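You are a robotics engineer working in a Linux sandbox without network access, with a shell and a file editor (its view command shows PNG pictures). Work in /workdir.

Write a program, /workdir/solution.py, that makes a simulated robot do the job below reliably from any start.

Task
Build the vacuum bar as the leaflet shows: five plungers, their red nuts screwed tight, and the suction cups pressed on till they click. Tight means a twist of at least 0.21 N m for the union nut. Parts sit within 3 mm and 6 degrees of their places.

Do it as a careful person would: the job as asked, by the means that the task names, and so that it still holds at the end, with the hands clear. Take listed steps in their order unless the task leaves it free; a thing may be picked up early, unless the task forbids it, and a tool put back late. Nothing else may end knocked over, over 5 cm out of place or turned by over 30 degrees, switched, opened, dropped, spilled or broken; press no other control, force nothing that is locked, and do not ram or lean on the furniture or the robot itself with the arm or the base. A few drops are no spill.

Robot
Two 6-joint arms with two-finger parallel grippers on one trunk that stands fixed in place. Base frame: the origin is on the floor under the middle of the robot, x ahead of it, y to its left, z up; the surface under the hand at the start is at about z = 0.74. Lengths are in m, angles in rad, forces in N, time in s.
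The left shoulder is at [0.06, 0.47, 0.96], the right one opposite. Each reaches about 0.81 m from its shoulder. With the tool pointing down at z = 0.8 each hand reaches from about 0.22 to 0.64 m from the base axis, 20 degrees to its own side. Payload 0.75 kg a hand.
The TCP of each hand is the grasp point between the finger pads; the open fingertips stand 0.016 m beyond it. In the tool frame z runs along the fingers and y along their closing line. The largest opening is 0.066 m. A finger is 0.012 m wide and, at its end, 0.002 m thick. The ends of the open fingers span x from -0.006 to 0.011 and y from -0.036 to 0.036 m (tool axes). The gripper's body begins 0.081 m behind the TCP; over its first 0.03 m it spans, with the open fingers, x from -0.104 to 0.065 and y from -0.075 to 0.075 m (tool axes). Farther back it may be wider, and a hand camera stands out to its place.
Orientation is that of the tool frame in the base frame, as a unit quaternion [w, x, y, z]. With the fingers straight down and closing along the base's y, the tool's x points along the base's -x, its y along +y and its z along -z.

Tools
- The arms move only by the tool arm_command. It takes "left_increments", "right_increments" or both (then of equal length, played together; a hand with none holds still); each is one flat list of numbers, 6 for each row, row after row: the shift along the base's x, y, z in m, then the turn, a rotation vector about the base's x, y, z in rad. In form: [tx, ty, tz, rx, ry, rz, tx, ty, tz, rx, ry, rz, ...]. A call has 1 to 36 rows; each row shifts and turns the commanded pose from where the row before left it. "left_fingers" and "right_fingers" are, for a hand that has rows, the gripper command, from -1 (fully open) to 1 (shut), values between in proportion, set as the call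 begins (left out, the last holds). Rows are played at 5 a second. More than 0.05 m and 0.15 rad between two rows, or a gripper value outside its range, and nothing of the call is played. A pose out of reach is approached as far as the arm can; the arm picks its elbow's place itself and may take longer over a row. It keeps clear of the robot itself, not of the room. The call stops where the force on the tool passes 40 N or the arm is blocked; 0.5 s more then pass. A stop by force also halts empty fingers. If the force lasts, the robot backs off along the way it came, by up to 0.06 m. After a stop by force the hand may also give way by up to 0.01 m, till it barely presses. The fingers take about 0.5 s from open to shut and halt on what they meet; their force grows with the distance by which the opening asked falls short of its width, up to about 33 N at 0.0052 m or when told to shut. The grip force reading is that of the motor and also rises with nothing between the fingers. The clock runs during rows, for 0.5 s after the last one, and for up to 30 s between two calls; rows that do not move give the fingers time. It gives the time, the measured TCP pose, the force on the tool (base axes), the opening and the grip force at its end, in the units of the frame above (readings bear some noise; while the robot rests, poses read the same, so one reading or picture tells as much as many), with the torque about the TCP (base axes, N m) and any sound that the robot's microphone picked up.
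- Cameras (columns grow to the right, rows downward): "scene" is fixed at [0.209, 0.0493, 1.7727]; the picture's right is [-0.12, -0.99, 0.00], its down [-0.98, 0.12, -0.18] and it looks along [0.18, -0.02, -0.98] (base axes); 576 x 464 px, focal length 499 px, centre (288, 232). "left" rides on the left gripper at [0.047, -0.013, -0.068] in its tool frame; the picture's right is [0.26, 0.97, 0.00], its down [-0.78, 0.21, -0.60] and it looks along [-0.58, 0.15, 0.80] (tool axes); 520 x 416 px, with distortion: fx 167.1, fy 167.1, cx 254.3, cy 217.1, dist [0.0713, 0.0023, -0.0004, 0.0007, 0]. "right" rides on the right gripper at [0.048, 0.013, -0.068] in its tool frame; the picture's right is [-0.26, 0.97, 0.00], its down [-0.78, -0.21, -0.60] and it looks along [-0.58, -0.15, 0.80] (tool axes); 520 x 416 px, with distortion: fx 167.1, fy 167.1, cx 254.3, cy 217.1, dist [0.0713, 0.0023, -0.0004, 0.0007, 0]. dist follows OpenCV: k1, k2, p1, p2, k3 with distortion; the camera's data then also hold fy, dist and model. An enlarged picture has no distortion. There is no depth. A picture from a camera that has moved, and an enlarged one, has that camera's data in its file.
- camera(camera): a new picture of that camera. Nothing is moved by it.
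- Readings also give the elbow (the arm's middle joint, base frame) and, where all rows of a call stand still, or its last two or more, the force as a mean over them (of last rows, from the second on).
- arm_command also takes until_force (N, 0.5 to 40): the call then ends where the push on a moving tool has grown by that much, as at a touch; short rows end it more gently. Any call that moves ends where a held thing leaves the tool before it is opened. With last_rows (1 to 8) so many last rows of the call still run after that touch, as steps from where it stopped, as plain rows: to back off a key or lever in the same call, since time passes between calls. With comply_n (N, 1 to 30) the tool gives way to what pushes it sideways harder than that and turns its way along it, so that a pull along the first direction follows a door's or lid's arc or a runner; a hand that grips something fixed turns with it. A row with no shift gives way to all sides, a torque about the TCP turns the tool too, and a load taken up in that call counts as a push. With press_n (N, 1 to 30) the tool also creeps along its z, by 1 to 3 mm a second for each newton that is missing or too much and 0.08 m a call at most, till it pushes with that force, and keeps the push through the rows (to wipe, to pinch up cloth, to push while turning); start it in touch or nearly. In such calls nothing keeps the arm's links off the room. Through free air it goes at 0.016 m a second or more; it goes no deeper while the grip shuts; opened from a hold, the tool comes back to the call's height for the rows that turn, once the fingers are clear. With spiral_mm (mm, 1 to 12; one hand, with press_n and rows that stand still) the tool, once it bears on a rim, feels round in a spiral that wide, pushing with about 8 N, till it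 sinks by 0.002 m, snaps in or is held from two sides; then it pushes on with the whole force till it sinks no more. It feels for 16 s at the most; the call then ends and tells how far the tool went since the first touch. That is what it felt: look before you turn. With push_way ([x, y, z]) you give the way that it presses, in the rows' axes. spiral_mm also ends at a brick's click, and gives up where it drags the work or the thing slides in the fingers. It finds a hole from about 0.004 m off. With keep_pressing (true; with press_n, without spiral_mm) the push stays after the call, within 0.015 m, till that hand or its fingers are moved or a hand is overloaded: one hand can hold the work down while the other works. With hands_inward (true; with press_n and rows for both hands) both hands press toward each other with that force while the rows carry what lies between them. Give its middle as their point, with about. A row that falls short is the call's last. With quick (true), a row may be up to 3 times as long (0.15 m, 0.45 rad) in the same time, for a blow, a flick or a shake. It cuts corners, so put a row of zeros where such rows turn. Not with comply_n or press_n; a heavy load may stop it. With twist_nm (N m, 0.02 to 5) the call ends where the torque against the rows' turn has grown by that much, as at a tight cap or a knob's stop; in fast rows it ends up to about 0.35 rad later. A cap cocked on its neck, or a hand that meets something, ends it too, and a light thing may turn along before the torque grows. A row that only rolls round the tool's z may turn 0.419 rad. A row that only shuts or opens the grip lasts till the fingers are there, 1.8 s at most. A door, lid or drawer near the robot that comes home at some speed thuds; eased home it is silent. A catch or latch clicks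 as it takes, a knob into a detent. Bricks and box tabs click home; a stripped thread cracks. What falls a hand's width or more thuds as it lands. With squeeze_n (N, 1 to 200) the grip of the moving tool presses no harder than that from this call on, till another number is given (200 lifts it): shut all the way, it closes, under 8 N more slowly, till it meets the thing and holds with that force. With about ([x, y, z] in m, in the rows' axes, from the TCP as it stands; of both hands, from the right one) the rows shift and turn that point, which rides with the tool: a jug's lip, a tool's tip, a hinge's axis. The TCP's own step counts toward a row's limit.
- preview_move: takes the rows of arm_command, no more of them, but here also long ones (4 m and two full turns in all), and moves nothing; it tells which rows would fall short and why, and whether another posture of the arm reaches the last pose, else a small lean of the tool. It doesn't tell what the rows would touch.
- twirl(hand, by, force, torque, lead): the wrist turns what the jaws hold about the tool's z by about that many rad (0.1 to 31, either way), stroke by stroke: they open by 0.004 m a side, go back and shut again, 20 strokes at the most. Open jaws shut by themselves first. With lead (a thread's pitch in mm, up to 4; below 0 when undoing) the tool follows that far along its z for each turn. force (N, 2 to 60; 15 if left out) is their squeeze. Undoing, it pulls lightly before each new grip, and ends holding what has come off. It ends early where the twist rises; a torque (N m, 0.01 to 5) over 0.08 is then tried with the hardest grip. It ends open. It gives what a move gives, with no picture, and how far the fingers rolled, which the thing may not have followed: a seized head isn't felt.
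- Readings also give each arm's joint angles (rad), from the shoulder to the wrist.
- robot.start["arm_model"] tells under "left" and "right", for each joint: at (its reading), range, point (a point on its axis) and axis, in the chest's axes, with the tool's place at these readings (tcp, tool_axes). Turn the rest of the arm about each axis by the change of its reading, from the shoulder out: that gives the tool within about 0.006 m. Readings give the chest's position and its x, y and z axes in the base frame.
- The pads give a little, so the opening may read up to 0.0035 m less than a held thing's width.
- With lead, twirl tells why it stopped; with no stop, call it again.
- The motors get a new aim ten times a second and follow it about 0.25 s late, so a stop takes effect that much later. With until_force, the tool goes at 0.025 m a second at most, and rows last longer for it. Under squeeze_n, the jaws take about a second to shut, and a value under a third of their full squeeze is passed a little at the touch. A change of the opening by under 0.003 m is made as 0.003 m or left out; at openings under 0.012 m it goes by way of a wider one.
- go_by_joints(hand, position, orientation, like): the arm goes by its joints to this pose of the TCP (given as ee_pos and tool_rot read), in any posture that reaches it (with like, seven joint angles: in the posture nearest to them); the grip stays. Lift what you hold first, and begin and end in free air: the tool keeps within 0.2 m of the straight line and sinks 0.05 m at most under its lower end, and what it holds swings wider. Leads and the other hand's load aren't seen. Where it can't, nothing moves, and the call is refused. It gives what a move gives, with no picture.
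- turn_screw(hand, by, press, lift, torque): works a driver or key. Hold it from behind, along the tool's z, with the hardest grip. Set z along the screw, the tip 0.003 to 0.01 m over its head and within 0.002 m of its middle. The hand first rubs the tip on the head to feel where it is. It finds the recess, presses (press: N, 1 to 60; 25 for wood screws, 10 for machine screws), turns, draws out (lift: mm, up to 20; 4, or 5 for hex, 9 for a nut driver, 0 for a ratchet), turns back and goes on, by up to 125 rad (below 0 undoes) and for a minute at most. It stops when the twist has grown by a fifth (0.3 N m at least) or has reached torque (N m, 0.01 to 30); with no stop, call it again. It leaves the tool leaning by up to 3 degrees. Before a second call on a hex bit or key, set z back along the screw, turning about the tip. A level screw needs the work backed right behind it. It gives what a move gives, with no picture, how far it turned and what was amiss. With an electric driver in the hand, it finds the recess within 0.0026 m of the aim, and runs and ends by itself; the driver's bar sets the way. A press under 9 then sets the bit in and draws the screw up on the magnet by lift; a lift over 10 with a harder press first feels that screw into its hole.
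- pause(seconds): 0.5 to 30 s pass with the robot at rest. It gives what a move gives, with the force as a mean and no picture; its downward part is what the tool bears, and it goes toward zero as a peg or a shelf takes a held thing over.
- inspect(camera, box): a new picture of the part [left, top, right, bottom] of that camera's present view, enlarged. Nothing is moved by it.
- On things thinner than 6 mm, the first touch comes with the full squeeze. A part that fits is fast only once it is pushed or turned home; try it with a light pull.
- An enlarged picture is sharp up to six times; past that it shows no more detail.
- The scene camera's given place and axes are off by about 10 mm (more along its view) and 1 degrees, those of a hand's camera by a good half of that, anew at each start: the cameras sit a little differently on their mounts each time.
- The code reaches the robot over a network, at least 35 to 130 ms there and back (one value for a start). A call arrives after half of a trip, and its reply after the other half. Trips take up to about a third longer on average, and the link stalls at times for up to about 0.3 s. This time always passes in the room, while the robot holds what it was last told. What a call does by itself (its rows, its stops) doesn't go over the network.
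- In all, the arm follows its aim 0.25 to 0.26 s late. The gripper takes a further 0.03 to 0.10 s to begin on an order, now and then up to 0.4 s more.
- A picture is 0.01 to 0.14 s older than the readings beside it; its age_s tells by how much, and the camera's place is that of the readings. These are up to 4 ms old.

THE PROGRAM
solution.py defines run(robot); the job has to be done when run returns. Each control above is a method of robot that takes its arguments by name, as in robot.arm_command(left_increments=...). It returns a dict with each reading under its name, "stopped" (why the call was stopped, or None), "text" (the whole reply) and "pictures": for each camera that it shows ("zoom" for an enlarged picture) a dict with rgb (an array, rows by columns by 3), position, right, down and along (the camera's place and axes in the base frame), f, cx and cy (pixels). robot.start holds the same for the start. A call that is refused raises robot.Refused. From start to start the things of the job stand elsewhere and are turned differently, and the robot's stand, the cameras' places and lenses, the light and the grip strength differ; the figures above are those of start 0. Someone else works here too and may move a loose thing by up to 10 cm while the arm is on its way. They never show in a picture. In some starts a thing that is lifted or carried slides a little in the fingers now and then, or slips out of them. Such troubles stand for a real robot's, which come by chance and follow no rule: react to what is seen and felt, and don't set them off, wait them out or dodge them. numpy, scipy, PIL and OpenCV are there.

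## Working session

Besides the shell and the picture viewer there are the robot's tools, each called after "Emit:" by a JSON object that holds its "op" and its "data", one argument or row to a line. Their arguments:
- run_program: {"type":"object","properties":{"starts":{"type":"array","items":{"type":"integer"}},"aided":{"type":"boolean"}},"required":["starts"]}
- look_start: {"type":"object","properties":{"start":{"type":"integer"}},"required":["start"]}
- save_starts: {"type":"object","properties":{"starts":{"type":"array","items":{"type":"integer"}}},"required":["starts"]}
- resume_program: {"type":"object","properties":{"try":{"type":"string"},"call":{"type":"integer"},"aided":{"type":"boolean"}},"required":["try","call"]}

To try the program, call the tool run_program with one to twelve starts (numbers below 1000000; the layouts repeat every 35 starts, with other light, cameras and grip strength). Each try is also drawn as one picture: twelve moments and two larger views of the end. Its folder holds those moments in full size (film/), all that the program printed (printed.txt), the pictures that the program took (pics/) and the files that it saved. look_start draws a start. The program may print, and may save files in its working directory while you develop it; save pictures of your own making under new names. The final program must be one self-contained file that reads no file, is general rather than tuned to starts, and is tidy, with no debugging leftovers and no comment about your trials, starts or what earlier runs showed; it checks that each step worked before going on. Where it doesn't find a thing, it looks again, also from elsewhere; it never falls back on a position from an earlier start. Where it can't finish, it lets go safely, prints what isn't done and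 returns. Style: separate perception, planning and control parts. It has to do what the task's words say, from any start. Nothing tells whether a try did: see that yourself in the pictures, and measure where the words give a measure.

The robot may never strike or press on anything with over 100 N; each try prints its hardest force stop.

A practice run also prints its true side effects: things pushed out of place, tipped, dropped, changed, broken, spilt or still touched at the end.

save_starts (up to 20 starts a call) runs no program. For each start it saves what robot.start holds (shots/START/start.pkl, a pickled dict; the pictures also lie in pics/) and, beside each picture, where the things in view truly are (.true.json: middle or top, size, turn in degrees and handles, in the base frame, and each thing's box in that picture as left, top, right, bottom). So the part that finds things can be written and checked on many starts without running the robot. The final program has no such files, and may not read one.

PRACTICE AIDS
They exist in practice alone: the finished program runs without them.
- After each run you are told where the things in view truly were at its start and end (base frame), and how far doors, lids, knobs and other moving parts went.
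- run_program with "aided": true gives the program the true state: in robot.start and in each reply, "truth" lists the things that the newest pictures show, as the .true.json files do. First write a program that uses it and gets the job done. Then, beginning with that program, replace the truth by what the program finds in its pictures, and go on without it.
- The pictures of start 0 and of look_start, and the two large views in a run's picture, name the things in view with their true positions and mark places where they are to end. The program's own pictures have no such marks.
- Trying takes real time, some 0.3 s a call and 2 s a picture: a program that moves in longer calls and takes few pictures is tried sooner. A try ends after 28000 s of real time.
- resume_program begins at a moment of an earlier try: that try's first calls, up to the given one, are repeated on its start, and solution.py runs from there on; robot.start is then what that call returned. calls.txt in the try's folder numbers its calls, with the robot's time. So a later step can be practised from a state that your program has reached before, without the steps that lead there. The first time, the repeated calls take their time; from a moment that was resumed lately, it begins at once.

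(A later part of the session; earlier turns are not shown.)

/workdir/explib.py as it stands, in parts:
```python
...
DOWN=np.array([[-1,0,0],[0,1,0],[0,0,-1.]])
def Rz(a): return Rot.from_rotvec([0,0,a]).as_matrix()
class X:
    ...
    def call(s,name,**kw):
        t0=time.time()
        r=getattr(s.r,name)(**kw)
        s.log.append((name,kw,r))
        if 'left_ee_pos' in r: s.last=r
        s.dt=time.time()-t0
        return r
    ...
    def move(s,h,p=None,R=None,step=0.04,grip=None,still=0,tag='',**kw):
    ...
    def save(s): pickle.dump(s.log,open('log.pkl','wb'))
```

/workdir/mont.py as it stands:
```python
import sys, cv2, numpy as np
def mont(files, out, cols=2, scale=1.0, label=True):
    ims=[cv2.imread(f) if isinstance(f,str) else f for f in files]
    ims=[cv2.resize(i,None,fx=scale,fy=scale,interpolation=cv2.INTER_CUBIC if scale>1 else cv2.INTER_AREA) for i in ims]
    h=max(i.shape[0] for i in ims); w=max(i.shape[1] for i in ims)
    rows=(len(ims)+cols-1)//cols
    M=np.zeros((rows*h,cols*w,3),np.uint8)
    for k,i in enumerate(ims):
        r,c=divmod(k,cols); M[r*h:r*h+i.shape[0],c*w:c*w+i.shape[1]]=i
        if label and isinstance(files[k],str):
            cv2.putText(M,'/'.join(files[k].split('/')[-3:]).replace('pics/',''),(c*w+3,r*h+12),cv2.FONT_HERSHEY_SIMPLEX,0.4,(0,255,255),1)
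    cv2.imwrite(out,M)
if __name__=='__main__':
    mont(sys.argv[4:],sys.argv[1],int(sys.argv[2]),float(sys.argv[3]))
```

Emit:
{"op": "run_program", "data": {
  "starts": [0]
}}

```text
start 0: the program ran to its end; ended at 31 s after 39 calls; force stops 0; side effects: none; picture: runs/003_start0/film.png
truly, at the start (base frame, m): vacuum bar middle [0.444, 0.015, 0.773], turned -87.0 degrees; spring plunger middle [0.3, 0.062, 0.769], turned -174.0 degrees; spring plunger middle [0.621, 0.224, 0.769], turned -70.0 degrees; spring plunger middle [0.38, 0.322, 0.769], turned 131.0 degrees; spring plunger middle [0.669, 0.234, 0.769], turned 10.0 degrees; spring plunger middle [0.349, 0.181, 0.769], turned 105.0 degrees; union nut middle [0.28, 0.189, 0.747], turned 119.0 degrees; suction cup middle [0.535, -0.317, 0.752], turned 138.0 degrees; union nut middle [0.371, -0.33, 0.747], turned 79.0 degrees; suction cup middle [0.289, -0.184, 0.752], turned -104.0 degrees; union nut middle [0.34, -0.065, 0.747], turned 23.0 degrees; suction cup middle [0.574, -0.185, 0.752], turned 173.0 degrees; union nut middle [0.314, -0.236, 0.747], turned 9.0 degrees; suction cup middle [0.571, 0.03, 0.752], turned -174.0 degrees; union nut middle [0.276, -0.333, 0.747], turned -157.0 degrees; suction cup middle [0.551, -0.102, 0.752], turned 20.0 degrees
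truly, at the end (base frame, m): vacuum bar middle [0.444, 0.015, 0.773], turned -87.0 degrees; spring plunger middle [0.3, 0.062, 0.769], turned -174.0 degrees; spring plunger middle [0.621, 0.224, 0.769], turned -70.0 degrees; spring plunger middle [0.38, 0.322, 0.769], turned 131.0 degrees; spring plunger middle [0.669, 0.234, 0.769], turned 10.0 degrees; spring plunger middle [0.349, 0.181, 0.769], turned 105.0 degrees; union nut middle [0.28, 0.189, 0.747], turned 119.0 degrees; suction cup middle [0.535, -0.317, 0.752], turned 138.0 degrees; union nut middle [0.371, -0.33, 0.747], turned 79.0 degrees; suction cup middle [0.289, -0.184, 0.752], turned -104.0 degrees; union nut middle [0.34, -0.065, 0.747], turned 23.0 degrees; suction cup middle [0.574, -0.185, 0.752], turned 173.0 degrees; union nut middle [0.314, -0.236, 0.747], turned 9.0 degrees; suction cup middle [0.571, 0.03, 0.752], turned -174.0 degrees; union nut middle [0.276, -0.333, 0.747], turned -157.0 degrees; suction cup middle [0.551, -0.102, 0.752], turned 20.0 degrees
top=None real=1.1 pics=[]
[23] +1y t=18.7 pos=[0.2992, 0.0665, 0.8191] err_mm=[-0.8  2.5 -0.9] err_deg=[0.1 0.1 0.2] F=[2.8, -5.1, -1.2] T=[0.13, 0.15, 0.05] gap=0.0661 gf=0.0 stop=None real=1.1 pics=[]
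[24] +1y t=19.6 pos=[0.2986, 0.0675, 0.8176] err_mm=[-1.4  2.5 -2.4] err_deg=[0.3 0.2 0.2] F=[3.0, -6.3, -0.7] T=[0.17, 0.15, 0.03] gap=0.0661 gf=0.0 stop=None real=1.1 pics=[]
[25] +1y t=20.4 pos=[0.2975, 0.069, 0.8163] err_mm=[-2.5  3.  -3.7] err_deg=[0.5 0.3 0.2] F=[4.8, -6.9, -1.9] T=[0.16, 0.13, 0.0] gap=0.0661 gf=0.0 stop=None real=0.7 pics=[]
[26] +1y t=21.2 pos=[0.2973, 0.0695, 0.8159] err_mm=[-2.7  2.5 -4.1] err_deg=[0.5 0.3 0.2] F=[5.3, -7.7, -1.6] T=[0.15, 0.13, 0.04] gap=0.0661 gf=0.0 stop=None real=0.7 pics=[]
[27] +1y t=22.1 pos=[0.2964, 0.071, 0.8145] err_mm=[-3.6  3.  -5.5] err_deg=[0.7 0.3 0.1] F=[4.3, -8.3, -2.8] T=[0.12, 0.19, 0.04] gap=0.0661 gf=0.2 stop=None real=1.4 pics=[]
[28] -1y t=22.9 pos=[0.2964, 0.0711, 0.8145] err_mm=[-3.6  4.1 -5.5] err_deg=[0.7 0.3 0.1] F=[1.4, -4.1, -2.7] T=[-0.02, 0.04, 0.09] gap=0.0661 gf=0.1 stop=None real=0.9 pics=[]
[29] -1y t=23.7 pos=[0.2964, 0.071, 0.8147] err_mm=[-3.6  5.  -5.3] err_deg=[0.6 0.3 0.1] F=[0.7, -0.2, -2.9] T=[-0.11, 0.0, -0.01] gap=0.0661 gf=0.1 stop=None real=0.8 pics=[]
[30] -1y t=24.6 pos=[0.2964, 0.0711, 0.8149] err_mm=[-3.6  6.1 -5.1] err_deg=[0.7 0.3 0.1] F=[-1.6, 3.1, -3.2] T=[-0.19, -0.09, 0.02] gap=0.0661 gf=0.1 stop=None real=0.9 pics=[]
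[31] -1y t=25.4 pos=[0.2971, 0.0706, 0.8159] err_mm=[-2.9  6.6 -4.1] err_deg=[0.6 0.3 0.1] F=[-2.0, 3.7, -2.9] T=[-0.23, -0.09, 0.04] gap=0.0661 gf=0.0 stop=None real=0.9 pics=[]
[32] -1y t=26.3 pos=[0.2974, 0.0701, 0.8164] err_mm=[-2.6  7.1 -3.6] err_deg=[0.5 0.3 0.1] F=[-2.9, 4.7, -2.2] T=[-0.17, -0.06, 0.03] gap=0.0661 gf=0.1 stop=None real=1.0 pics=[]
[33] -1y t=27.1 pos=[0.2982, 0.0681, 0.8182] err_mm=[-1.8  6.1 -1.8] err_deg=[0.3 0.2 0.2] F=[-2.5, 5.1, -1.1] T=[-0.14, -0.06, 0.0] gap=0.0661 gf=0.0 stop=None real=1.6 pics=[]
[34]  t=28.1 pos=[0.2976, 0.0695, 0.861] err_mm=[-2.4  7.5 -9. ] err_deg=[1.3 0.7 0.2] F=[0.5, -0.6, -4.2] T=[-0.17, -0.07, 0.04] gap=0.0661 gf=0.0 stop=None real=1.2 pics=[]
[35]  t=29.6 pos=[0.44, 0.09, 0.8702] err_mm=[-4.   5.   0.2] err_deg=[0.  0.1 0.5] F=[-7.2, 7.5, -0.6] T=[-0.04, -0.15, -0.01] gap=0.0661 gf=0.0 stop=None real=1.9 pics=[]
[37]  t=31.1 pos=[0.4424, 0.0871, 0.8438] err_mm=[-1.6  2.1  3.8] err_deg=[-0.6 -0.5  0. ] F=[0.8, -0.2, 2.1] T=[0.13, 0.13, 0.05] gap=0.0 gf=26.5 stop=None real=2.1 pics=[]
```

```bash
cd /workdir; head -48 runs/003_start0/printed.txt | cut -c1-420 | sed 's/gap=.*//' ; ls runs/003_start0 runs/003_start0/pics; python3 mont.py tmp/a.png 3 1.0 runs/003_start0/pics/00[1-9]*.png
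```

```text
[1]  t=1.2 pos=[0.2981, 0.0631, 0.9545] err_mm=[-1.9  1.1  4.5] err_deg=[-0.5 -0.2 -0.2] F=[0.9, -1.4, 3.4] T=[0.16, 0.05, -0.03] 
t: 1.2
left_ee_pos: [0.2981, 0.0631, 0.9545]
left_tool_rot: [0.002, 0.002, 1.0, -0.004]
left_contact_force: [0.9, -1.4, 3.4]
left_wrist_torque: [0.16, 0.05, -0.03]
left_finger_gap: 0.0661
left_finger_force: 0.0
left_joint angles: [1.04, 0.414, 0.0, 1.347, 0.002, 1.374, 1.035]
left_elbow: [0.1491, 0.319, 1.211]
right_ee_pos: [0.312, -0.1655, 1.0498]
right_tool_rot: [-0.005, -0.002, 1.0, -0.006]
right_contact_force: [-1.2, -1.9, -0.3]
right_wrist_torque: [0.04, -0.08, 0.01]
right_finger_gap: 0.0661
right_finger_force: 0.0
right_joint angles: [0.88, 0.131, 0.0, 1.44, 0.0, 1.587, 0.874]
right_elbow: [0.1231, -0.3939, 1.2501]
left joints allow a turn about the tool's z of: [4.014, -1.92]
chest position: [0.0001, -0.0001, 0.96]
chest axes: [[1.0, 0.0, 0.0], [0.0, 1.0, 0.0], [0.0, 0.0, 1.0]]
dict_keys(['stopped', 'text', 't', 'left_ee_pos', 'left_tool_rot', 'left_contact_force', 'left_wrist_torque', 'left_finger_gap', 'left_finger_force', 'left_joint angles', 'left_elbow', 'right_ee_pos', 'right_tool_rot', 'right_contact_force', 'right_wrist_torque', 'right_finger_gap', 'right_finger_force', 'right_joint angles', 'right_elbow', "left joints allow a turn about the tool's z of", 'chest position', 'chest ax
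[2] zero t=2.0 pos=[0.2984, 0.0631, 0.9537] err_mm=[-1.6  1.1  3.7] err_deg=[-0.5 -0.2  0. ] F=[0.7, -1.7, 2.7] T=[0.11, 0.18, 0.01] 
[3] zero t=3.5 pos=[0.2984, 0.0633, 0.9533] err_mm=[-1.6  1.3  3.3] err_deg=[-0.5 -0.2  0. ] F=[0.8, -0.9, 2.9] T=[0.14, 0.13, 0.03] 
[4]  t=4.8 pos=[0.2988, 0.0612, 0.8655] err_mm=[-1.2 -0.8  5.5] err_deg=[-0.5 -0.2  0. ] F=[0.0, -1.1, 3.3] T=[0.11, 0.13, 0.02] 
[5] zero t=5.7 pos=[0.2988, 0.0614, 0.8648] err_mm=[-1.2 -0.6  4.8] err_deg=[-0.5 -0.2  0. ] F=[0.3, -1.3, 2.2] T=[0.14, 0.15, 0.02] 
taken dict_keys(['stopped', 'text', 'taken', 'pictures']) 1.512176752090454
3.12 times; it has an f, cx and cy of its own 0.9154810905456543
[8]  t=6.8 pos=[0.2984, 0.0625, 0.8261] err_mm=[-1.6  0.5  6.1] err_deg=[-0.5 -0.2  0. ] F=[1.1, -0.9, 2.9] T=[0.1, 0.09, 0.04] 
[10] +1x t=7.8 pos=[0.2992, 0.0631, 0.8251] err_mm=[-1.8  1.1  5.1] err_deg=[-0.5 -0.2  0.1] F=[-0.7, -0.8, 4.0] T=[0.1, 0.09, 0.08] 
[11] +1x t=8.6 pos=[0.2997, 0.0638, 0.8234] err_mm=[-2.3  1.8  3.4] err_deg=[-0.3 -0.2  0.1] F=[-1.7, 2.6, 2.2] T=[0.03, 0.08, 0.05] 
[12] +1x t=9.4 pos=[0.2998, 0.0639, 0.8233] err_mm=[-3.2  1.9  3.3] err_deg=[-0.3 -0.2  0.1] F=[-2.3, 2.1, 1.9] T=[0.01, 0.09, 0.04] 
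[13] +1x t=10.3 pos=[0.3006, 0.0647, 0.8219] err_mm=[-3.4  2.7  1.9] err_deg=[-0.2 -0.1  0.1] F=[-4.8, 6.2, 1.6] T=[-0.18, -0.04, 0.06] 
[14] +1x t=11.1 pos=[0.3007, 0.0647, 0.8218] err_mm=[-4.3  2.7  1.8] err_deg=[-0.2 -0.1  0.1] F=[-3.6, 6.4, 0.1] T=[-0.12, -0.04, 0.05] 
[15] +1x t=11.9 pos=[0.3022, 0.0659, 0.821] err_mm=[-3.8  3.9  1. ] err_deg=[-0.1  0.   0.1] F=[-4.6, 8.0, 1.1] T=[-0.16, -0.03, 0.06] 
[16] -1x t=12.8 pos=[0.3023, 0.0658, 0.8211] err_mm=[-2.7  3.8  1.1] err_deg=[-0.1  0.   0.1] F=[-3.9, 7.2, -0.1] T=[-0.17, -0.05, 0.06] 
[17] -1x t=13.6 pos=[0.3024, 0.0658, 0.8211] err_mm=[-1.6  3.8  1.1] err_deg=[-0.1  0.   0.1] F=[-2.2, 1.3, 1.2] T=[-0.08, 0.03, 0.02] 
[18] -1x t=14.5 pos=[0.3024, 0.0658, 0.821] err_mm=[-0.6  3.8  1. ] err_deg=[-0.1  0.   0.1] F=[-1.9, 2.3, 1.6] T=[0.06, 0.09, 0.02] 
[19] -1x t=15.3 pos=[0.302, 0.0656, 0.821] err_mm=[0.  3.6 1. ] err_deg=[-0.1  0.   0.2] F=[0.2, -0.7, 0.8] T=[0.12, 0.17, 0.03] 
[20] -1x t=16.1 pos=[0.3009, 0.0649, 0.821] err_mm=[-0.1  2.9  1. ] err_deg=[-0.1 -0.1  0.1] F=[1.9, -1.7, 1.3] T=[0.16, 0.18, 0.03] 
[21] -1x t=17.0 pos=[0.3001, 0.0649, 0.8202] err_mm=[0.1 2.9 0.2] err_deg=[-0.1  0.   0.2] F=[2.7, -3.1, 1.2] T=[0.1, 0.12, 0.0] 
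[22] +1y t=17.9 pos=[0.2999, 0.065, 0.8201] err_mm=[-0.1  2.   0.1] err_deg=[-0.1  0.   0.2] F=[2.6, -2.8, 0.7] T=[0.09, 0.12, 0.06] 
[23] +1y t=18.7 pos=[0.2992, 0.0665, 0.8191] err_mm=[-0.8  2.5 -0.9] err_deg=[0.1 0.1 0.2] F=[2.8, -5.1, -1.2] T=[0.13, 0.15, 0.05] 
[24] +1y t=19.6 pos=[0.2986, 0.0675, 0.8176] err_mm=[-1.4  2.5 -2.4] err_deg=[0.3 0.2 0.2] F=[3.0, -6.3, -0.7] T=[0.17, 0.15, 0.03] 
[25] +1y t=20.4 pos=[0.2975, 0.069, 0.8163] err_mm=[-2.5  3.  -3.7] err_deg=[0.5 0.3 0.2] F=[4.8, -6.9, -1.9] T=[0.16, 0.13, 0.0] 
[26] +1y t=21.2 pos=[0.2973, 0.0695, 0.8159] err_mm=[-2.7  2.5 -4.1] err_deg=[0.5 0.3 0.2] F=[5.3, -7.7, -1.6] T=[0.15, 0.13, 0.04] 
[27] +1y t=22.1 pos=[0.2964, 0.071, 0.8145] err_mm=[-3.6  3.  -5.5] err_deg=[0.7 0.3 0.1] F=[4.3, -8.3, -2.8] T=[0.12, 0.19, 0.04] 
[28] -1y t=22.9 pos=[0.2964, 0.0711, 0.8145] err_mm=[-3.6  4.1 -5.5] err_deg=[0.7 0.3 0.1] F=[1.4, -4.1, -2.7] T=[-0.02, 0.04, 0.09] 
runs/003_start0:
calls.txt
film
film.png
log.pkl
pics
printed.txt
solution.py

runs/003_start0/pics:
000_left.json
000_left.png
000_right.json
000_right.png
000_scene.json
000_scene.png
007_left.json
007_left.png
008_zoom.json
008_zoom.png
010_zoom.json
010_zoom.png
041_zoom.json
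041_zoom.png
043_zoom.json
043_zoom.png
045_scene.json
045_scene.png
```

View /workdir/tmp/a.png

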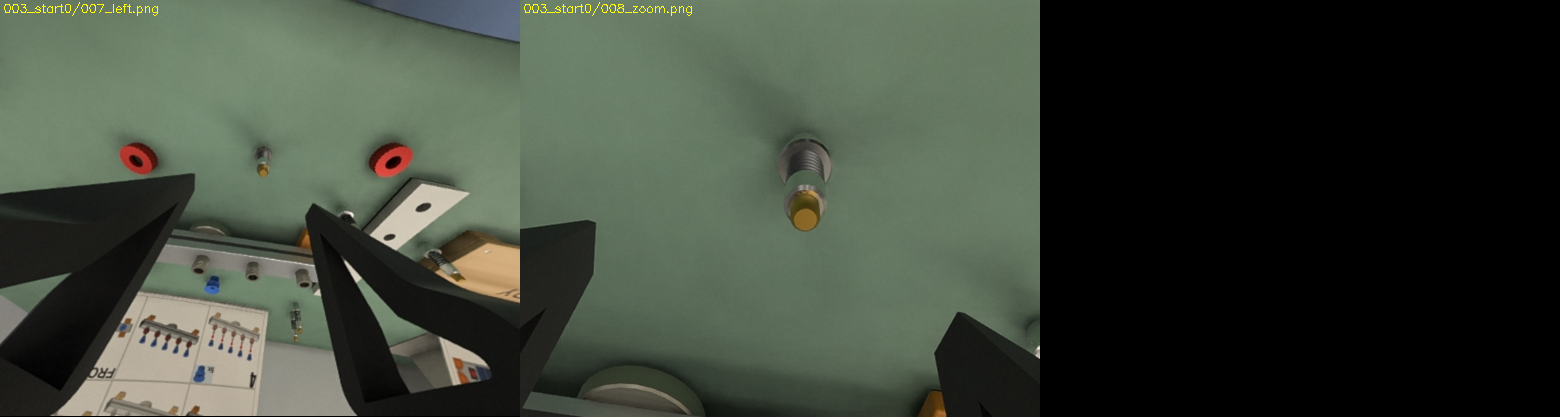

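```bash
cd /workdir; python3 mont.py tmp/a.png 3 1.15 runs/003_start0/pics/0{10,41,43}*.png
```

```text
(no output)
```

View /workdir/tmp/a.png

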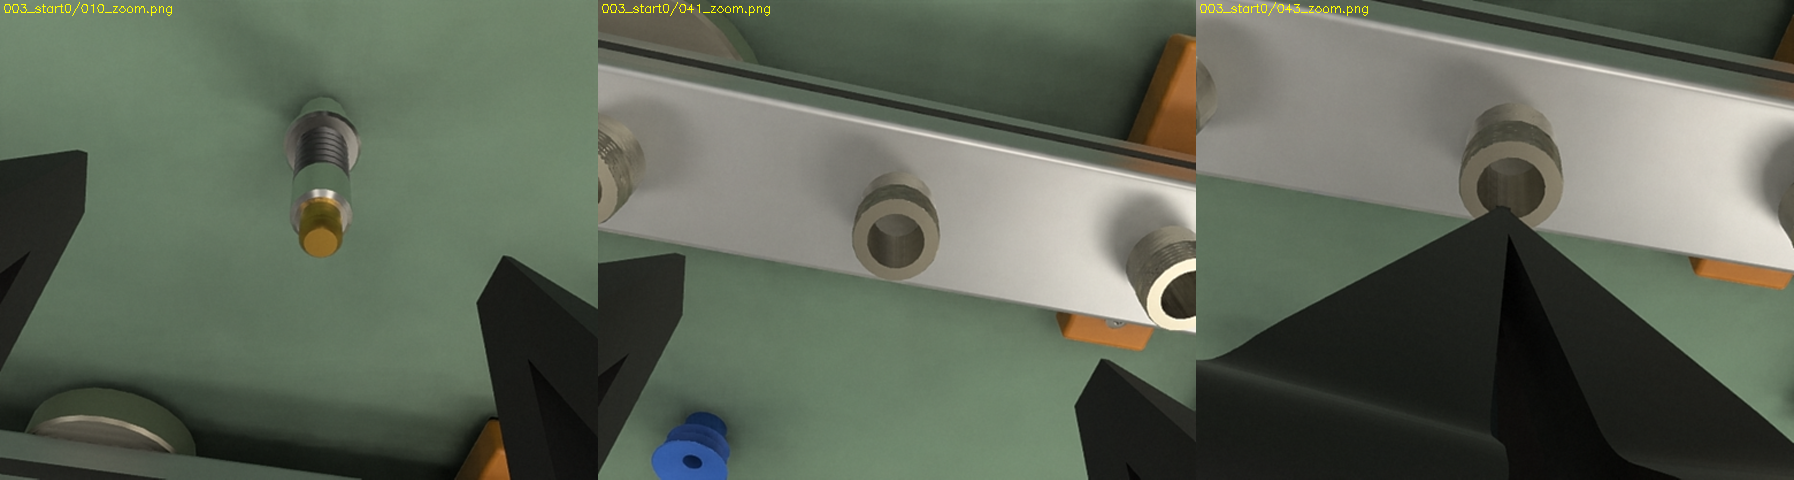

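```bash
cd /workdir; cat >> explib.py <<'EOF'
def Ry(a): return Rot.from_rotvec([0,a,0]).as_matrix()
def Rx(a): return Rot.from_rotvec([a,0,0]).as_matrix()
import cv2
def proj(pic,P):
    Rm=np.array([pic['right'],pic['down'],pic['along']]); c=(np.asarray(P,float)-pic['position'])@Rm.T
    xy=c[...,:2]/c[...,2:3]
    if 'dist' in pic:
        k=pic['dist']; r2=(xy**2).sum(-1,keepdims=True); x=xy[...,:1]; y=xy[...,1:]
        xy=xy*(1+k[0]*r2+k[1]*r2*r2)+np.concatenate([2*k[2]*x*y+k[3]*(r2+2*x*x),k[2]*(r2+2*y*y)+2*k[3]*x*y],-1)
    return xy*pic['f']+[pic['cx'],pic['cy']]
def zoom_at(x,h,P,mag):
    pic=x.call('camera',camera=h)['pictures'][h]
    u,v=proj(pic,P); w=520/mag/2; hh=416/mag/2
    u=np.clip(u,w,520-w); v=np.clip(v,hh,416-hh)
    return x.call('inspect',camera=h,box=[int(u-w),int(v-hh),int(u+w),int(v+hh)])
EOF
cat > e2.py <<'EOF'
def run(robot):
    x=X(robot)
    T=robot.start['truth']
    bar=[t for t in T if t['name']=='vacuum bar'][0]
    bx,by=bar['centre'][:2]
    rng=np.random.default_rng(1)
    x.move('left',[0.25,0.5,1.05],DOWN,grip=-1)
    x.move('right',[0.25,-0.5,1.05],DOWN,grip=-1)
    for h,sg in (('right',-1),('left',1)):
        for i in range(16):
            p=[rng.uniform(0.28,0.55),by+sg*rng.uniform(-0.12,0.3),rng.uniform(0.87,0.96)]
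            yaw=rng.uniform(-1.5,1.5)
            R=Rz(yaw)@(Rx(rng.normal()*0.1)@Ry(rng.normal()*0.1))@DOWN
            x.move(h,p,R,tag='pose',still=1)
            x.call('camera',camera=h)
            x.log[-1][2]['cmd']=[a.copy() for a in x.cmd[h]]
        x.move(h,[0.25,sg*0.5,1.05],DOWN)
    x.call('camera',camera='scene')
    x.save()
EOF
cat explib.py e2.py > solution.py
```

```text
(no output)
```

Emit:
{"op": "run_program", "data": {
  "starts": [0,4,12],
  "aided": true
}}

```text
start 0: the program ran to its end; ended at 98 s after 69 calls; force stops 0; side effects: none; picture: runs/004_start0/film.png
truly, at the start (base frame, m): vacuum bar middle [0.444, 0.015, 0.773], turned -87.0 degrees; spring plunger middle [0.3, 0.062, 0.769], turned -174.0 degrees; spring plunger middle [0.621, 0.224, 0.769], turned -70.0 degrees; spring plunger middle [0.38, 0.322, 0.769], turned 131.0 degrees; spring plunger middle [0.669, 0.234, 0.769], turned 10.0 degrees; spring plunger middle [0.349, 0.181, 0.769], turned 105.0 degrees; union nut middle [0.28, 0.189, 0.747], turned 119.0 degrees; suction cup middle [0.535, -0.317, 0.752], turned 138.0 degrees; union nut middle [0.371, -0.33, 0.747], turned 79.0 degrees; suction cup middle [0.289, -0.184, 0.752], turned -104.0 degrees; union nut middle [0.34, -0.065, 0.747], turned 23.0 degrees; suction cup middle [0.574, -0.185, 0.752], turned 173.0 degrees; union nut middle [0.314, -0.236, 0.747], turned 9.0 degrees; suction cup middle [0.571, 0.03, 0.752], turned -174.0 degrees; union nut middle [0.276, -0.333, 0.747], turned -157.0 degrees; suction cup middle [0.551, -0.102, 0.752], turned 20.0 degrees
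truly, at the end (base frame, m): vacuum bar middle [0.444, 0.015, 0.773], turned -87.0 degrees; spring plunger middle [0.3, 0.062, 0.769], turned -174.0 degrees; spring plunger middle [0.621, 0.224, 0.769], turned -70.0 degrees; spring plunger middle [0.38, 0.322, 0.769], turned 131.0 degrees; spring plunger middle [0.669, 0.234, 0.769], turned 10.0 degrees; spring plunger middle [0.349, 0.181, 0.769], turned 105.0 degrees; union nut middle [0.28, 0.189, 0.747], turned 119.0 degrees; suction cup middle [0.535, -0.317, 0.752], turned 138.0 degrees; union nut middle [0.371, -0.33, 0.747], turned 79.0 degrees; suction cup middle [0.289, -0.184, 0.752], turned -104.0 degrees; union nut middle [0.34, -0.065, 0.747], turned 23.0 degrees; suction cup middle [0.574, -0.185, 0.752], turned 173.0 degrees; union nut middle [0.314, -0.236, 0.747], turned 9.0 degrees; suction cup middle [0.571, 0.03, 0.752], turned -174.0 degrees; union nut middle [0.276, -0.333, 0.747], turned -157.0 degrees; suction cup middle [0.551, -0.102, 0.752], turned 20.0 degrees
rr_mm=[ 0.6  2.6 -6.9] err_deg=[1.1 0.1 0.3] F=[4.5, -5.7, -2.2] T=[-0.19, -0.08, 0.01] gap=0.0661 gf=0.1 stop=None real=2.8 pics=[]
[44] pose t=64.8 pos=[0.5041, 0.2032, 0.9047] err_mm=[-2.6  3.1  1.8] err_deg=[-0.6  0.6  0.2] F=[-9.7, 7.1, -1.0] T=[-0.2, -0.09, -0.03] gap=0.0661 gf=0.1 stop=None real=2.4 pics=[]
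[46] pose t=67.2 pos=[0.3327, 0.017, 0.8995] err_mm=[-2.2  2.8  1.2] err_deg=[-0.2  0.3 -0.1] F=[-6.7, 11.0, -1.4] T=[-0.12, -0.17, -0.02] gap=0.0661 gf=0.1 stop=None real=2.0 pics=[]
[48] pose t=69.5 pos=[0.4876, 0.2297, 0.9279] err_mm=[ -1.6   2.4 -10.4] err_deg=[0.7 1.4 0.1] F=[5.6, -2.1, -2.1] T=[0.08, 0.14, -0.02] gap=0.0661 gf=0.1 stop=None real=1.5 pics=[]
[50] pose t=71.9 pos=[0.434, 0.0127, 0.9139] err_mm=[18.9 85.3 -0.1] err_deg=[-1.  -0.6 18.5] F=[4.0, -4.7, -0.5] T=[0.17, 0.08, 0.05] gap=0.0661 gf=0.1 stop=None real=2.2 pics=[]
[52] pose t=74.2 pos=[0.5103, 0.1044, 0.9295] err_mm=[18.3 85.5 -9.7] err_deg=[-0.4 -1.7 17.7] F=[16.2, -14.1, 1.8] T=[0.07, 0.17, 0.03] gap=0.0661 gf=0.2 stop=None real=1.7 pics=[]
[54] pose t=77.0 pos=[0.4086, 0.1032, 0.9438] err_mm=[20.2 84.2 -2.4] err_deg=[-4.8  0.2 17.7] F=[7.6, -10.0, 0.0] T=[0.12, 0.2, 0.06] gap=0.0661 gf=0.0 stop=None real=2.6 pics=[]
[56] pose t=79.4 pos=[0.4045, 0.0792, 0.9522] err_mm=[18.5 86.8  6.5] err_deg=[ 1.4  1.8 18.3] F=[-5.3, 4.9, 0.3] T=[0.21, 0.04, -0.03] gap=0.0661 gf=0.2 stop=None real=1.9 pics=[]
[58] pose t=81.2 pos=[0.4851, 0.2015, 0.9055] err_mm=[17.8 87.5  7.7] err_deg=[ 0.2 -3.1 18.1] F=[-8.4, 6.3, -1.1] T=[-0.16, -0.13, 0.01] gap=0.0661 gf=0.1 stop=None real=1.5 pics=[]
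[60] pose t=83.3 pos=[0.564, 0.2995, 0.909] err_mm=[17.2 86.   6.6] err_deg=[ 1.5 -1.3 18.1] F=[-12.1, 4.5, -1.7] T=[0.02, -0.21, 0.01] gap=0.0661 gf=0.1 stop=None real=1.9 pics=[]
[62] pose t=85.7 pos=[0.4659, 0.0597, 0.9192] err_mm=[ 49.9 157.7   4.8] err_deg=[ 0.4 -0.2  4.7] F=[-3.7, 3.6, 1.2] T=[-0.23, -0.09, -0.07] gap=0.0661 gf=0.2 stop=None real=2.0 pics=[]
[64] pose t=90.8 pos=[0.4504, 0.1429, 0.9432] err_mm=[ 50.8 160.   -8.3] err_deg=[1.6 0.8 5. ] F=[15.7, -13.9, 1.4] T=[-0.04, 0.03, -0.04] gap=0.0661 gf=0.0 stop=None real=4.7 pics=[]
[66] pose t=94.6 pos=[0.5574, 0.3101, 0.9348] err_mm=[ 48.2 160.7  -7.7] err_deg=[0.5 2.3 4.6] F=[13.8, -4.7, 0.4] T=[0.07, 0.19, -0.04] gap=0.0661 gf=0.0 stop=None real=2.4 pics=[]
[68]  t=97.8 pos=[0.3008, 0.6578, 1.0522] err_mm=[ 50.8 157.8   2.2] err_deg=[-1.4  1.3  5.3] F=[0.3, 1.0, -4.4] T=[0.04, -0.18, 0.0] gap=0.0661 gf=0.1 stop=None real=2.2 pics=[]

start 4: the program ran to its end; ended at 95 s after 69 calls; force stops 0; side effects: none; picture: runs/004_start4/film.png
truly, at the start (base frame, m): vacuum bar middle [0.488, -0.022, 0.773], turned -90.0 degrees; spring plunger middle [0.406, -0.003, 0.769], turned 136.0 degrees; spring plunger middle [0.304, 0.105, 0.769], turned 0.0 degrees; spring plunger middle [0.318, 0.033, 0.769], turned -178.0 degrees; spring plunger middle [0.351, -0.075, 0.769], turned 41.0 degrees; spring plunger middle [0.608, 0.107, 0.769], turned 75.0 degrees; union nut middle [0.329, 0.328, 0.747], turned 59.0 degrees; suction cup middle [0.601, -0.16, 0.752], turned 6.0 degrees; union nut middle [0.618, 0.028, 0.747], turned 32.0 degrees; suction cup middle [0.309, -0.255, 0.752], turned 72.0 degrees; union nut middle [0.595, -0.108, 0.747], turned -80.0 degrees; suction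 cup middle [0.551, -0.244, 0.752], turned -144.0 degrees; union nut middle [0.386, 0.123, 0.747], turned -48.0 degrees; suction cup middle [0.305, -0.193, 0.752], turned -157.0 degrees; union nut middle [0.37, -0.129, 0.747], turned -101.0 degrees; suction cup middle [0.465, -0.321, 0.752], turned 169.0 degrees
truly, at the end (base frame, m): vacuum bar middle [0.488, -0.022, 0.773], turned -90.0 degrees; spring plunger middle [0.406, -0.003, 0.769], turned 136.0 degrees; spring plunger middle [0.304, 0.105, 0.769], turned 0.0 degrees; spring plunger middle [0.318, 0.033, 0.769], turned -178.0 degrees; spring plunger middle [0.351, -0.075, 0.769], turned 41.0 degrees; spring plunger middle [0.608, 0.107, 0.769], turned 75.0 degrees; union nut middle [0.329, 0.328, 0.747], turned 59.0 degrees; suction cup middle [0.601, -0.16, 0.752], turned 6.0 degrees; union nut middle [0.618, 0.028, 0.747], turned 32.0 degrees; suction cup middle [0.309, -0.255, 0.752], turned 72.0 degrees; union nut middle [0.595, -0.108, 0.747], turned -80.0 degrees; suction cup middle [0.551, -0.244, 0.752], turned -144.0 degrees; union nut middle [0.386, 0.123, 0.747], turned -48.0 degrees; suction cup middle [0.305, -0.193, 0.752], turned -157.0 degrees; union nut middle [0.37, -0.129, 0.747], turned -101.0 degrees; suction cup middle [0.465, -0.321, 0.752], turned 169.0 degrees
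=[ 1.7  0.2 -0.6] F=[6.8, -11.1, -1.3] T=[0.18, 0.14, -0.03] gap=0.0659 gf=0.0 stop=None real=3.0 pics=[]
[44] pose t=63.3 pos=[0.5007, 0.1751, 0.9022] err_mm=[-6.  12.  -0.7] err_deg=[-0.2  0.5 -0.5] F=[-9.5, 8.4, -1.6] T=[-0.18, -0.14, -0.02] gap=0.0659 gf=0.0 stop=None real=2.5 pics=[]
[46] pose t=65.5 pos=[0.3286, -0.0121, 0.8975] err_mm=[-6.3 10.7 -0.8] err_deg=[ 0.2  0.1 -0.5] F=[-8.4, 13.2, -1.6] T=[-0.2, -0.19, 0.01] gap=0.0659 gf=0.0 stop=None real=1.9 pics=[]
[48] pose t=67.8 pos=[0.4851, 0.2031, 0.93] err_mm=[-4.1 12.8 -8.3] err_deg=[ 0.8  1.2 -0.6] F=[11.0, -7.5, -1.0] T=[0.13, 0.2, 0.01] gap=0.0659 gf=0.1 stop=None real=1.8 pics=[]
[50] pose t=69.8 pos=[0.4385, 0.0162, 0.9216] err_mm=[ 23.4 125.8   7.6] err_deg=[-1.1 -1.5 25. ] F=[-2.9, 3.2, 0.9] T=[-0.15, -0.2, -0.03] gap=0.0659 gf=0.1 stop=None real=2.0 pics=[]
[52] pose t=72.1 pos=[0.5156, 0.1091, 0.9381] err_mm=[ 23.6 127.2  -1.1] err_deg=[-0.6 -2.5 24.5] F=[-4.3, 3.9, -3.1] T=[-0.22, -0.12, -0.04] gap=0.0659 gf=0.0 stop=None real=1.8 pics=[]
[54] pose t=74.8 pos=[0.4123, 0.1088, 0.9486] err_mm=[ 23.9 126.8   2.4] err_deg=[-6.5 -0.6 24.1] F=[8.3, -9.1, 0.6] T=[0.15, 0.24, 0.09] gap=0.0659 gf=0.0 stop=None real=2.2 pics=[]
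[56] pose t=77.0 pos=[0.4083, 0.0823, 0.9558] err_mm=[ 22.3 126.9  10.1] err_deg=[ 2.   2.7 24.7] F=[-8.3, 8.1, -3.1] T=[-0.15, -0.23, 0.01] gap=0.0659 gf=0.1 stop=None real=1.4 pics=[]
[58] pose t=78.7 pos=[0.4888, 0.2044, 0.9071] err_mm=[ 21.5 127.4   9.3] err_deg=[ 0.9 -4.5 25. ] F=[-9.5, 7.2, -1.7] T=[-0.2, -0.18, -0.03] gap=0.0659 gf=0.0 stop=None real=1.5 pics=[]
[60] pose t=80.8 pos=[0.568, 0.3034, 0.9132] err_mm=[ 21.2 126.9  10.8] err_deg=[ 2.4 -1.7 24.9] F=[-12.8, 4.5, -1.5] T=[-0.01, -0.27, -0.01] gap=0.0659 gf=0.1 stop=None real=1.9 pics=[]
[62] pose t=83.0 pos=[0.4728, 0.0714, 0.9199] err_mm=[ 56.8 206.4   5.5] err_deg=[ 0.8 -0.1  9.8] F=[-6.5, 3.9, -0.3] T=[-0.2, -0.06, -0.05] gap=0.0659 gf=0.0 stop=None real=1.4 pics=[]
[64] pose t=88.1 pos=[0.4574, 0.1553, 0.9477] err_mm=[ 57.8 209.4  -3.8] err_deg=[ 2.3 -1.5  9.9] F=[16.1, -13.6, 2.5] T=[0.07, 0.27, -0.01] gap=0.0659 gf=0.0 stop=None real=3.7 pics=[]
[66] pose t=91.8 pos=[0.5652, 0.3204, 0.9402] err_mm=[ 56.  208.   -2.3] err_deg=[1.1 3.  9.7] F=[14.4, -3.3, 0.9] T=[0.13, 0.18, -0.04] gap=0.0659 gf=0.0 stop=None real=3.2 pics=[]
[68]  t=94.9 pos=[0.3065, 0.7064, 1.057] err_mm=[ 56.5 206.4   7. ] err_deg=[-0.7  0.5 10.3] F=[-0.1, 0.1, -4.3] T=[0.1, -0.21, 0.03] gap=0.0659 gf=0.0 stop=None real=2.9 pics=[]

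start 12: the program ran to its end; ended at 92 s after 69 calls; force stops 0; side effects: none; picture: runs/004_start12/film.png
truly, at the start (base frame, m): vacuum bar middle [0.487, -0.02, 0.773], turned 88.0 degrees; spring plunger middle [0.394, -0.091, 0.769], turned 27.0 degrees; spring plunger middle [0.324, 0.143, 0.769], turned -44.0 degrees; spring plunger middle [0.661, 0.139, 0.769], turned -18.0 degrees; spring plunger middle [0.599, 0.26, 0.769], turned 8.0 degrees; spring plunger middle [0.297, 0.217, 0.769], turned 62.0 degrees; union nut middle [0.363, -0.207, 0.747], turned -110.0 degrees; suction cup middle [0.584, -0.334, 0.752], turned -117.0 degrees; union nut middle [0.514, -0.242, 0.747], turned -126.0 degrees; suction cup middle [0.491, -0.316, 0.752], turned -110.0 degrees; union nut middle [0.389, 0.022, 0.747], turned 29.0 degrees; suction cup middle [0.439, -0.246, 0.752], turned -97.0 degrees; union nut middle [0.338, -0.07, 0.747], turned 122.0 degrees; suction cup middle [0.297, -0.276, 0.752], turned -51.0 degrees; union nut middle [0.577, -0.134, 0.747], turned -27.0 degrees; suction cup middle [0.577, 0.014, 0.752], turned -115.0 degrees
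truly, at the end (base frame, m): vacuum bar middle [0.487, -0.02, 0.773], turned 88.0 degrees; spring plunger middle [0.394, -0.091, 0.769], turned 27.0 degrees; spring plunger middle [0.324, 0.143, 0.769], turned -44.0 degrees; spring plunger middle [0.661, 0.139, 0.769], turned -18.0 degrees; spring plunger middle [0.599, 0.26, 0.769], turned 8.0 degrees; spring plunger middle [0.297, 0.217, 0.769], turned 62.0 degrees; union nut middle [0.363, -0.207, 0.747], turned -110.0 degrees; suction cup middle [0.584, -0.334, 0.752], turned -117.0 degrees; union nut middle [0.514, -0.242, 0.747], turned -126.0 degrees; suction cup middle [0.491, -0.316, 0.752], turned -110.0 degrees; union nut middle [0.389, 0.022, 0.747], turned 29.0 degrees; suction cup middle [0.439, -0.246, 0.752], turned -97.0 degrees; union nut middle [0.338, -0.07, 0.747], turned 122.0 degrees; suction cup middle [0.297, -0.276, 0.752], turned -51.0 degrees; union nut middle [0.577, -0.134, 0.747], turned -27.0 degrees; suction cup middle [0.577, 0.014, 0.752], turned -115.0 degrees
9.6 -9.1] err_deg=[ 1.4  0.3 -0.1] F=[5.8, -10.6, -1.8] T=[0.02, 0.14, 0.0] gap=0.066 gf=0.0 stop=None real=2.7 pics=[]
[44] pose t=61.4 pos=[0.5023, 0.1756, 0.9045] err_mm=[-4.4 10.5  1.6] err_deg=[-0.4  0.8 -0. ] F=[-5.9, 4.8, 0.8] T=[0.07, 0.16, 0.06] gap=0.066 gf=0.0 stop=None real=2.2 pics=[]
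[46] pose t=63.6 pos=[0.3303, -0.0113, 0.8987] err_mm=[-4.6  9.5  0.4] err_deg=[-0.1  0.5 -0.4] F=[-7.7, 11.6, -0.8] T=[-0.1, -0.18, -0.01] gap=0.066 gf=0.0 stop=None real=2.3 pics=[]
[48] pose t=65.8 pos=[0.4856, 0.2001, 0.9283] err_mm=[ -3.6   7.8 -10. ] err_deg=[ 0.7  1.1 -0.2] F=[11.0, -6.2, -0.1] T=[0.17, 0.15, -0.01] gap=0.066 gf=0.1 stop=None real=2.0 pics=[]
[50] pose t=67.6 pos=[0.441, 0.0178, 0.9242] err_mm=[ 25.9 125.4  10.2] err_deg=[-1.6 -1.5 25.9] F=[-5.2, 6.4, -0.9] T=[-0.04, -0.17, 0.03] gap=0.066 gf=0.0 stop=None real=1.8 pics=[]
[52] pose t=69.8 pos=[0.5177, 0.1106, 0.9358] err_mm=[ 25.7 126.7  -3.4] err_deg=[-0.7 -2.7 25.6] F=[-3.8, 2.6, -4.7] T=[-0.18, -0.1, -0.07] gap=0.066 gf=0.1 stop=None real=2.2 pics=[]
[54] pose t=72.5 pos=[0.4149, 0.1098, 0.9468] err_mm=[ 26.5 125.8   0.6] err_deg=[-6.8 -0.6 24.5] F=[6.1, -7.6, -1.0] T=[-0.13, -0.01, 0.02] gap=0.066 gf=0.0 stop=None real=1.8 pics=[]
[56] pose t=74.7 pos=[0.4109, 0.0839, 0.9559] err_mm=[ 24.9 126.5  10.2] err_deg=[ 2.   2.6 25.4] F=[-8.2, 7.9, -2.1] T=[-0.12, -0.19, 0.0] gap=0.066 gf=0.1 stop=None real=1.6 pics=[]
[58] pose t=76.3 pos=[0.491, 0.2059, 0.9095] err_mm=[ 23.7 126.9  11.7] err_deg=[ 0.5 -4.3 25.7] F=[-3.2, 2.2, 0.4] T=[0.04, 0.21, 0.01] gap=0.066 gf=0.1 stop=None real=1.5 pics=[]
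[60] pose t=78.3 pos=[0.5706, 0.3044, 0.912] err_mm=[ 23.8 125.9   9.6] err_deg=[ 2.2 -1.3 25.6] F=[-13.4, 4.7, -1.1] T=[0.0, -0.22, -0.01] gap=0.066 gf=0.1 stop=None real=1.3 pics=[]
[62] pose t=80.5 pos=[0.4744, 0.0719, 0.9199] err_mm=[ 58.4 204.9   5.5] err_deg=[ 0.8 -0.3 10.3] F=[-3.9, 3.3, 1.0] T=[-0.15, -0.15, -0.05] gap=0.066 gf=0.1 stop=None real=1.6 pics=[]
[64] pose t=85.6 pos=[0.4596, 0.1554, 0.947] err_mm=[ 60.  207.5  -4.5] err_deg=[ 2.2 -1.5 10.8] F=[16.4, -14.6, 2.0] T=[0.1, 0.25, 0.0] gap=0.066 gf=0.0 stop=None real=3.8 pics=[]
[66] pose t=89.2 pos=[0.568, 0.3233, 0.9389] err_mm=[ 58.8 208.9  -3.6] err_deg=[ 0.5  3.1 10.9] F=[15.3, -3.5, 0.7] T=[0.15, 0.18, -0.07] gap=0.066 gf=0.0 stop=None real=2.8 pics=[]
[68]  t=92.2 pos=[0.3092, 0.7062, 1.0566] err_mm=[ 59.2 206.2   6.6] err_deg=[-1.   0.5 11.2] F=[-1.6, -2.2, -3.7] T=[0.1, -0.17, 0.04] gap=0.066 gf=0.0 stop=None real=2.0 pics=[]
```

```bash
cd /workdir; ls runs
```

```text
002_start0
003_start0
004_start0
004_start12
004_start4
```

```bash
cd /workdir; python3 - <<'EOF'
import pickle,numpy as np
np.set_printoptions(precision=3,suppress=True,linewidth=200)
L=pickle.load(open('runs/004_start0/log.pkl','rb'))
known=('t:','left_','right_','chest','left joints','right joints')
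for i,(n,kw,r) in enumerate(L):
    if n=='arm_command':
        ex=[l for l in r['text'].split('\n') if not l.startswith(known)]
        if ex: print(i,ex,[k for k in r if not k.startswith(('t','left_','right_','chest','stopped','pictures'))], r['left_joint angles'], r['right_joint angles'])
print(L[4][2].keys(), [t for t in L[4][2]['truth']][:1])
EOF
```

```text
5 ['right hand out of reach, approached as far as the arm can: row 18 (row 18: the arm is stretched; short by 0.008 m and 0.07 rad)'] ['right hand out of reach, approached as far as the arm can', "right joints allow a turn about the tool's z of"] [-0.166, -0.555, 0.0, 2.098, 0.014, 1.6, -0.169] [0.737, 1.084, 0.0, 0.276, 0.047, 1.765, 1.82]
50 ['left hand out of reach, approached as far as the arm can: row 7 (row 7: the arm is stretched; short by 0.018 m and 0.07 rad)'] ['left hand out of reach, approached as far as the arm can', "left joints allow a turn about the tool's z of"] [0.885, 1.079, 0.0, 0.278, 0.003, 1.759, 0.344] [-0.321, -0.569, 0.0, 2.129, 0.002, 1.593, -0.665]
62 ['left hand out of reach, approached as far as the arm can: row 7 (row 7: the arm is stretched; short by 0.005 m and 0.017 rad)'] ['left hand out of reach, approached as far as the arm can', "left joints allow a turn about the tool's z of"] [0.836, 1.08, 0.0, 0.26, -0.136, 1.84, 2.302] [-0.321, -0.567, 0.0, 2.129, 0.002, 1.593, -0.665]
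dict_keys(['stopped', 'text', 'taken', 'truth', 'pictures', 'cmd']) [{'name': 'vacuum bar', 'centre': [0.444, 0.015, 0.773], 'size': [0.366, 0.09, 0.066], 'yaw': -87.0, 'tilt': 0, 'foot_top_z': [0.74, 0.806]}]
```

```bash
cd /workdir; python3 - <<'EOF'
import json,pickle,numpy as np
np.set_printoptions(precision=3,suppress=True,linewidth=200)
for s in range(20):
    st=pickle.load(open(f'shots/{s}/start.pkl','rb'))
    T={}
    for c in ['scene','left','right']:
        for t in json.load(open(f'shots/{s}/pics/000_{c}.true.json'))['things']:
            T[(t['name'],tuple(t['centre']))]=t
    S=np.array([st['arm_model'][h]['point'][1][:2] for h in ('left','right')])
    def d(p):
        D=np.linalg.norm(S-np.array(p[:2]),axis=1); return 'LR'[D.argmin()]+'%.2f'%D.min()
    bar=[t for t in T.values() if t['name']=='vacuum bar'][0]
    a=np.radians(bar['yaw']); u=np.array([np.cos(a),np.sin(a)]); u*=np.sign(u[1])
    print(s,S[0] if s<3 or abs(S[0]-[.06,.47]).max()>1e-3 else '',' sock',' '.join(d(np.array(bar['centre'][:2])+u*k*0.07) for k in (2,1,0,-1,-2)),'| far parts',[(t['name'][-3:],d(t['centre'])) for t in T.values() if t is not bar and float(d(t['centre'])[1:])>0.585])
m=st['arm_model']['left']; P=np.array(m['point']); print(np.linalg.norm(np.diff(P,axis=0),axis=1), np.linalg.norm(P[-1]-m['tcp']))
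EOF
```

```text
0 [0.06 0.47]  sock L0.49 L0.54 L0.60 R0.57 R0.52 | far parts [('ger', 'L0.61'), ('ger', 'L0.65'), ('cup', 'R0.59'), ('cup', 'L0.67'), ('cup', 'R0.61')]
1 [0.06 0.47]  sock L0.55 R0.60 R0.55 R0.50 R0.46 | far parts [('nut', 'L0.61'), ('cup', 'R0.63'), ('cup', 'L0.67')]
2 [0.06 0.47]  sock L0.60 R0.64 R0.60 R0.56 R0.53 | far parts [('ger', 'L0.60'), ('nut', 'R0.61')]
3   sock L0.49 L0.53 L0.58 L0.64 L0.69 | far parts []
4   sock L0.55 L0.60 R0.62 R0.57 R0.53 | far parts [('ger', 'L0.66'), ('cup', 'R0.62'), ('nut', 'L0.71'), ('nut', 'R0.65')]
5   sock L0.51 L0.54 L0.59 L0.63 R0.60 | far parts [('ger', 'L0.65'), ('ger', 'L0.65'), ('ger', 'R0.68'), ('nut', 'L0.67'), ('cup', 'R0.59'), ('cup', 'R0.66'), ('nut', 'R0.70'), ('cup', 'R0.59')]
6   sock L0.44 L0.49 L0.54 L0.59 R0.56 | far parts [('ger', 'L0.64'), ('ger', 'L0.64'), ('nut', 'R0.60')]
7   sock L0.41 L0.45 L0.50 L0.56 R0.58 | far parts [('ger', 'L0.62'), ('cup', 'L0.64'), ('cup', 'R0.61')]
8   sock L0.52 L0.57 L0.62 R0.60 R0.55 | far parts [('cup', 'R0.68'), ('cup', 'R0.63'), ('cup', 'L0.65')]
9   sock L0.50 L0.54 L0.60 L0.65 R0.66 | far parts [('cup', 'R0.60')]
10   sock L0.49 L0.53 L0.57 L0.62 R0.59 | far parts [('ger', 'L0.65'), ('nut', 'L0.66'), ('cup', 'R0.69'), ('nut', 'R0.66'), ('cup', 'R0.65')]
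11   sock L0.50 L0.53 L0.58 R0.61 R0.56 | far parts [('ger', 'L0.60'), ('ger', 'L0.67'), ('ger', 'L0.61'), ('nut', 'L0.66'), ('nut', 'R0.70'), ('nut', 'R0.64'), ('nut', 'L0.67')]
12   sock L0.56 L0.60 R0.62 R0.57 R0.52 | far parts [('ger', 'L0.69'), ('nut', 'R0.62'), ('cup', 'L0.69')]
13   sock L0.50 L0.54 L0.58 L0.62 R0.64 | far parts [('cup', 'R0.69'), ('nut', 'L0.60'), ('cup', 'L0.66'), ('nut', 'R0.69')]
14   sock L0.45 L0.47 L0.50 L0.54 L0.58 | far parts [('ger', 'L0.61'), ('cup', 'R0.60'), ('cup', 'R0.61'), ('cup', 'L0.71')]
15   sock L0.51 L0.55 L0.60 R0.58 R0.53 | far parts [('ger', 'L0.62'), ('ger', 'L0.68'), ('cup', 'R0.64'), ('nut', 'L0.67'), ('cup', 'R0.65')]
16   sock L0.52 L0.56 L0.61 R0.61 R0.56 | far parts [('ger', 'L0.64'), ('ger', 'L0.63'), ('ger', 'L0.64'), ('cup', 'R0.62'), ('nut', 'L0.69'), ('cup', 'R0.61')]
17   sock L0.55 R0.60 R0.55 R0.50 R0.46 | far parts [('ger', 'R0.66'), ('ger', 'L0.68'), ('cup', 'R0.65'), ('nut', 'R0.62')]
18   sock L0.50 L0.54 L0.60 R0.56 R0.51 | far parts [('ger', 'L0.59'), ('ger', 'L0.59'), ('nut', 'L0.66'), ('cup', 'R0.63'), ('nut', 'L0.61')]
19   sock L0.54 L0.56 L0.59 L0.62 R0.66 | far parts [('ger', 'L0.61'), ('cup', 'R0.61')]
[0.048 0.    0.306 0.2   0.1   0.105] 0.09501020997766503
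```

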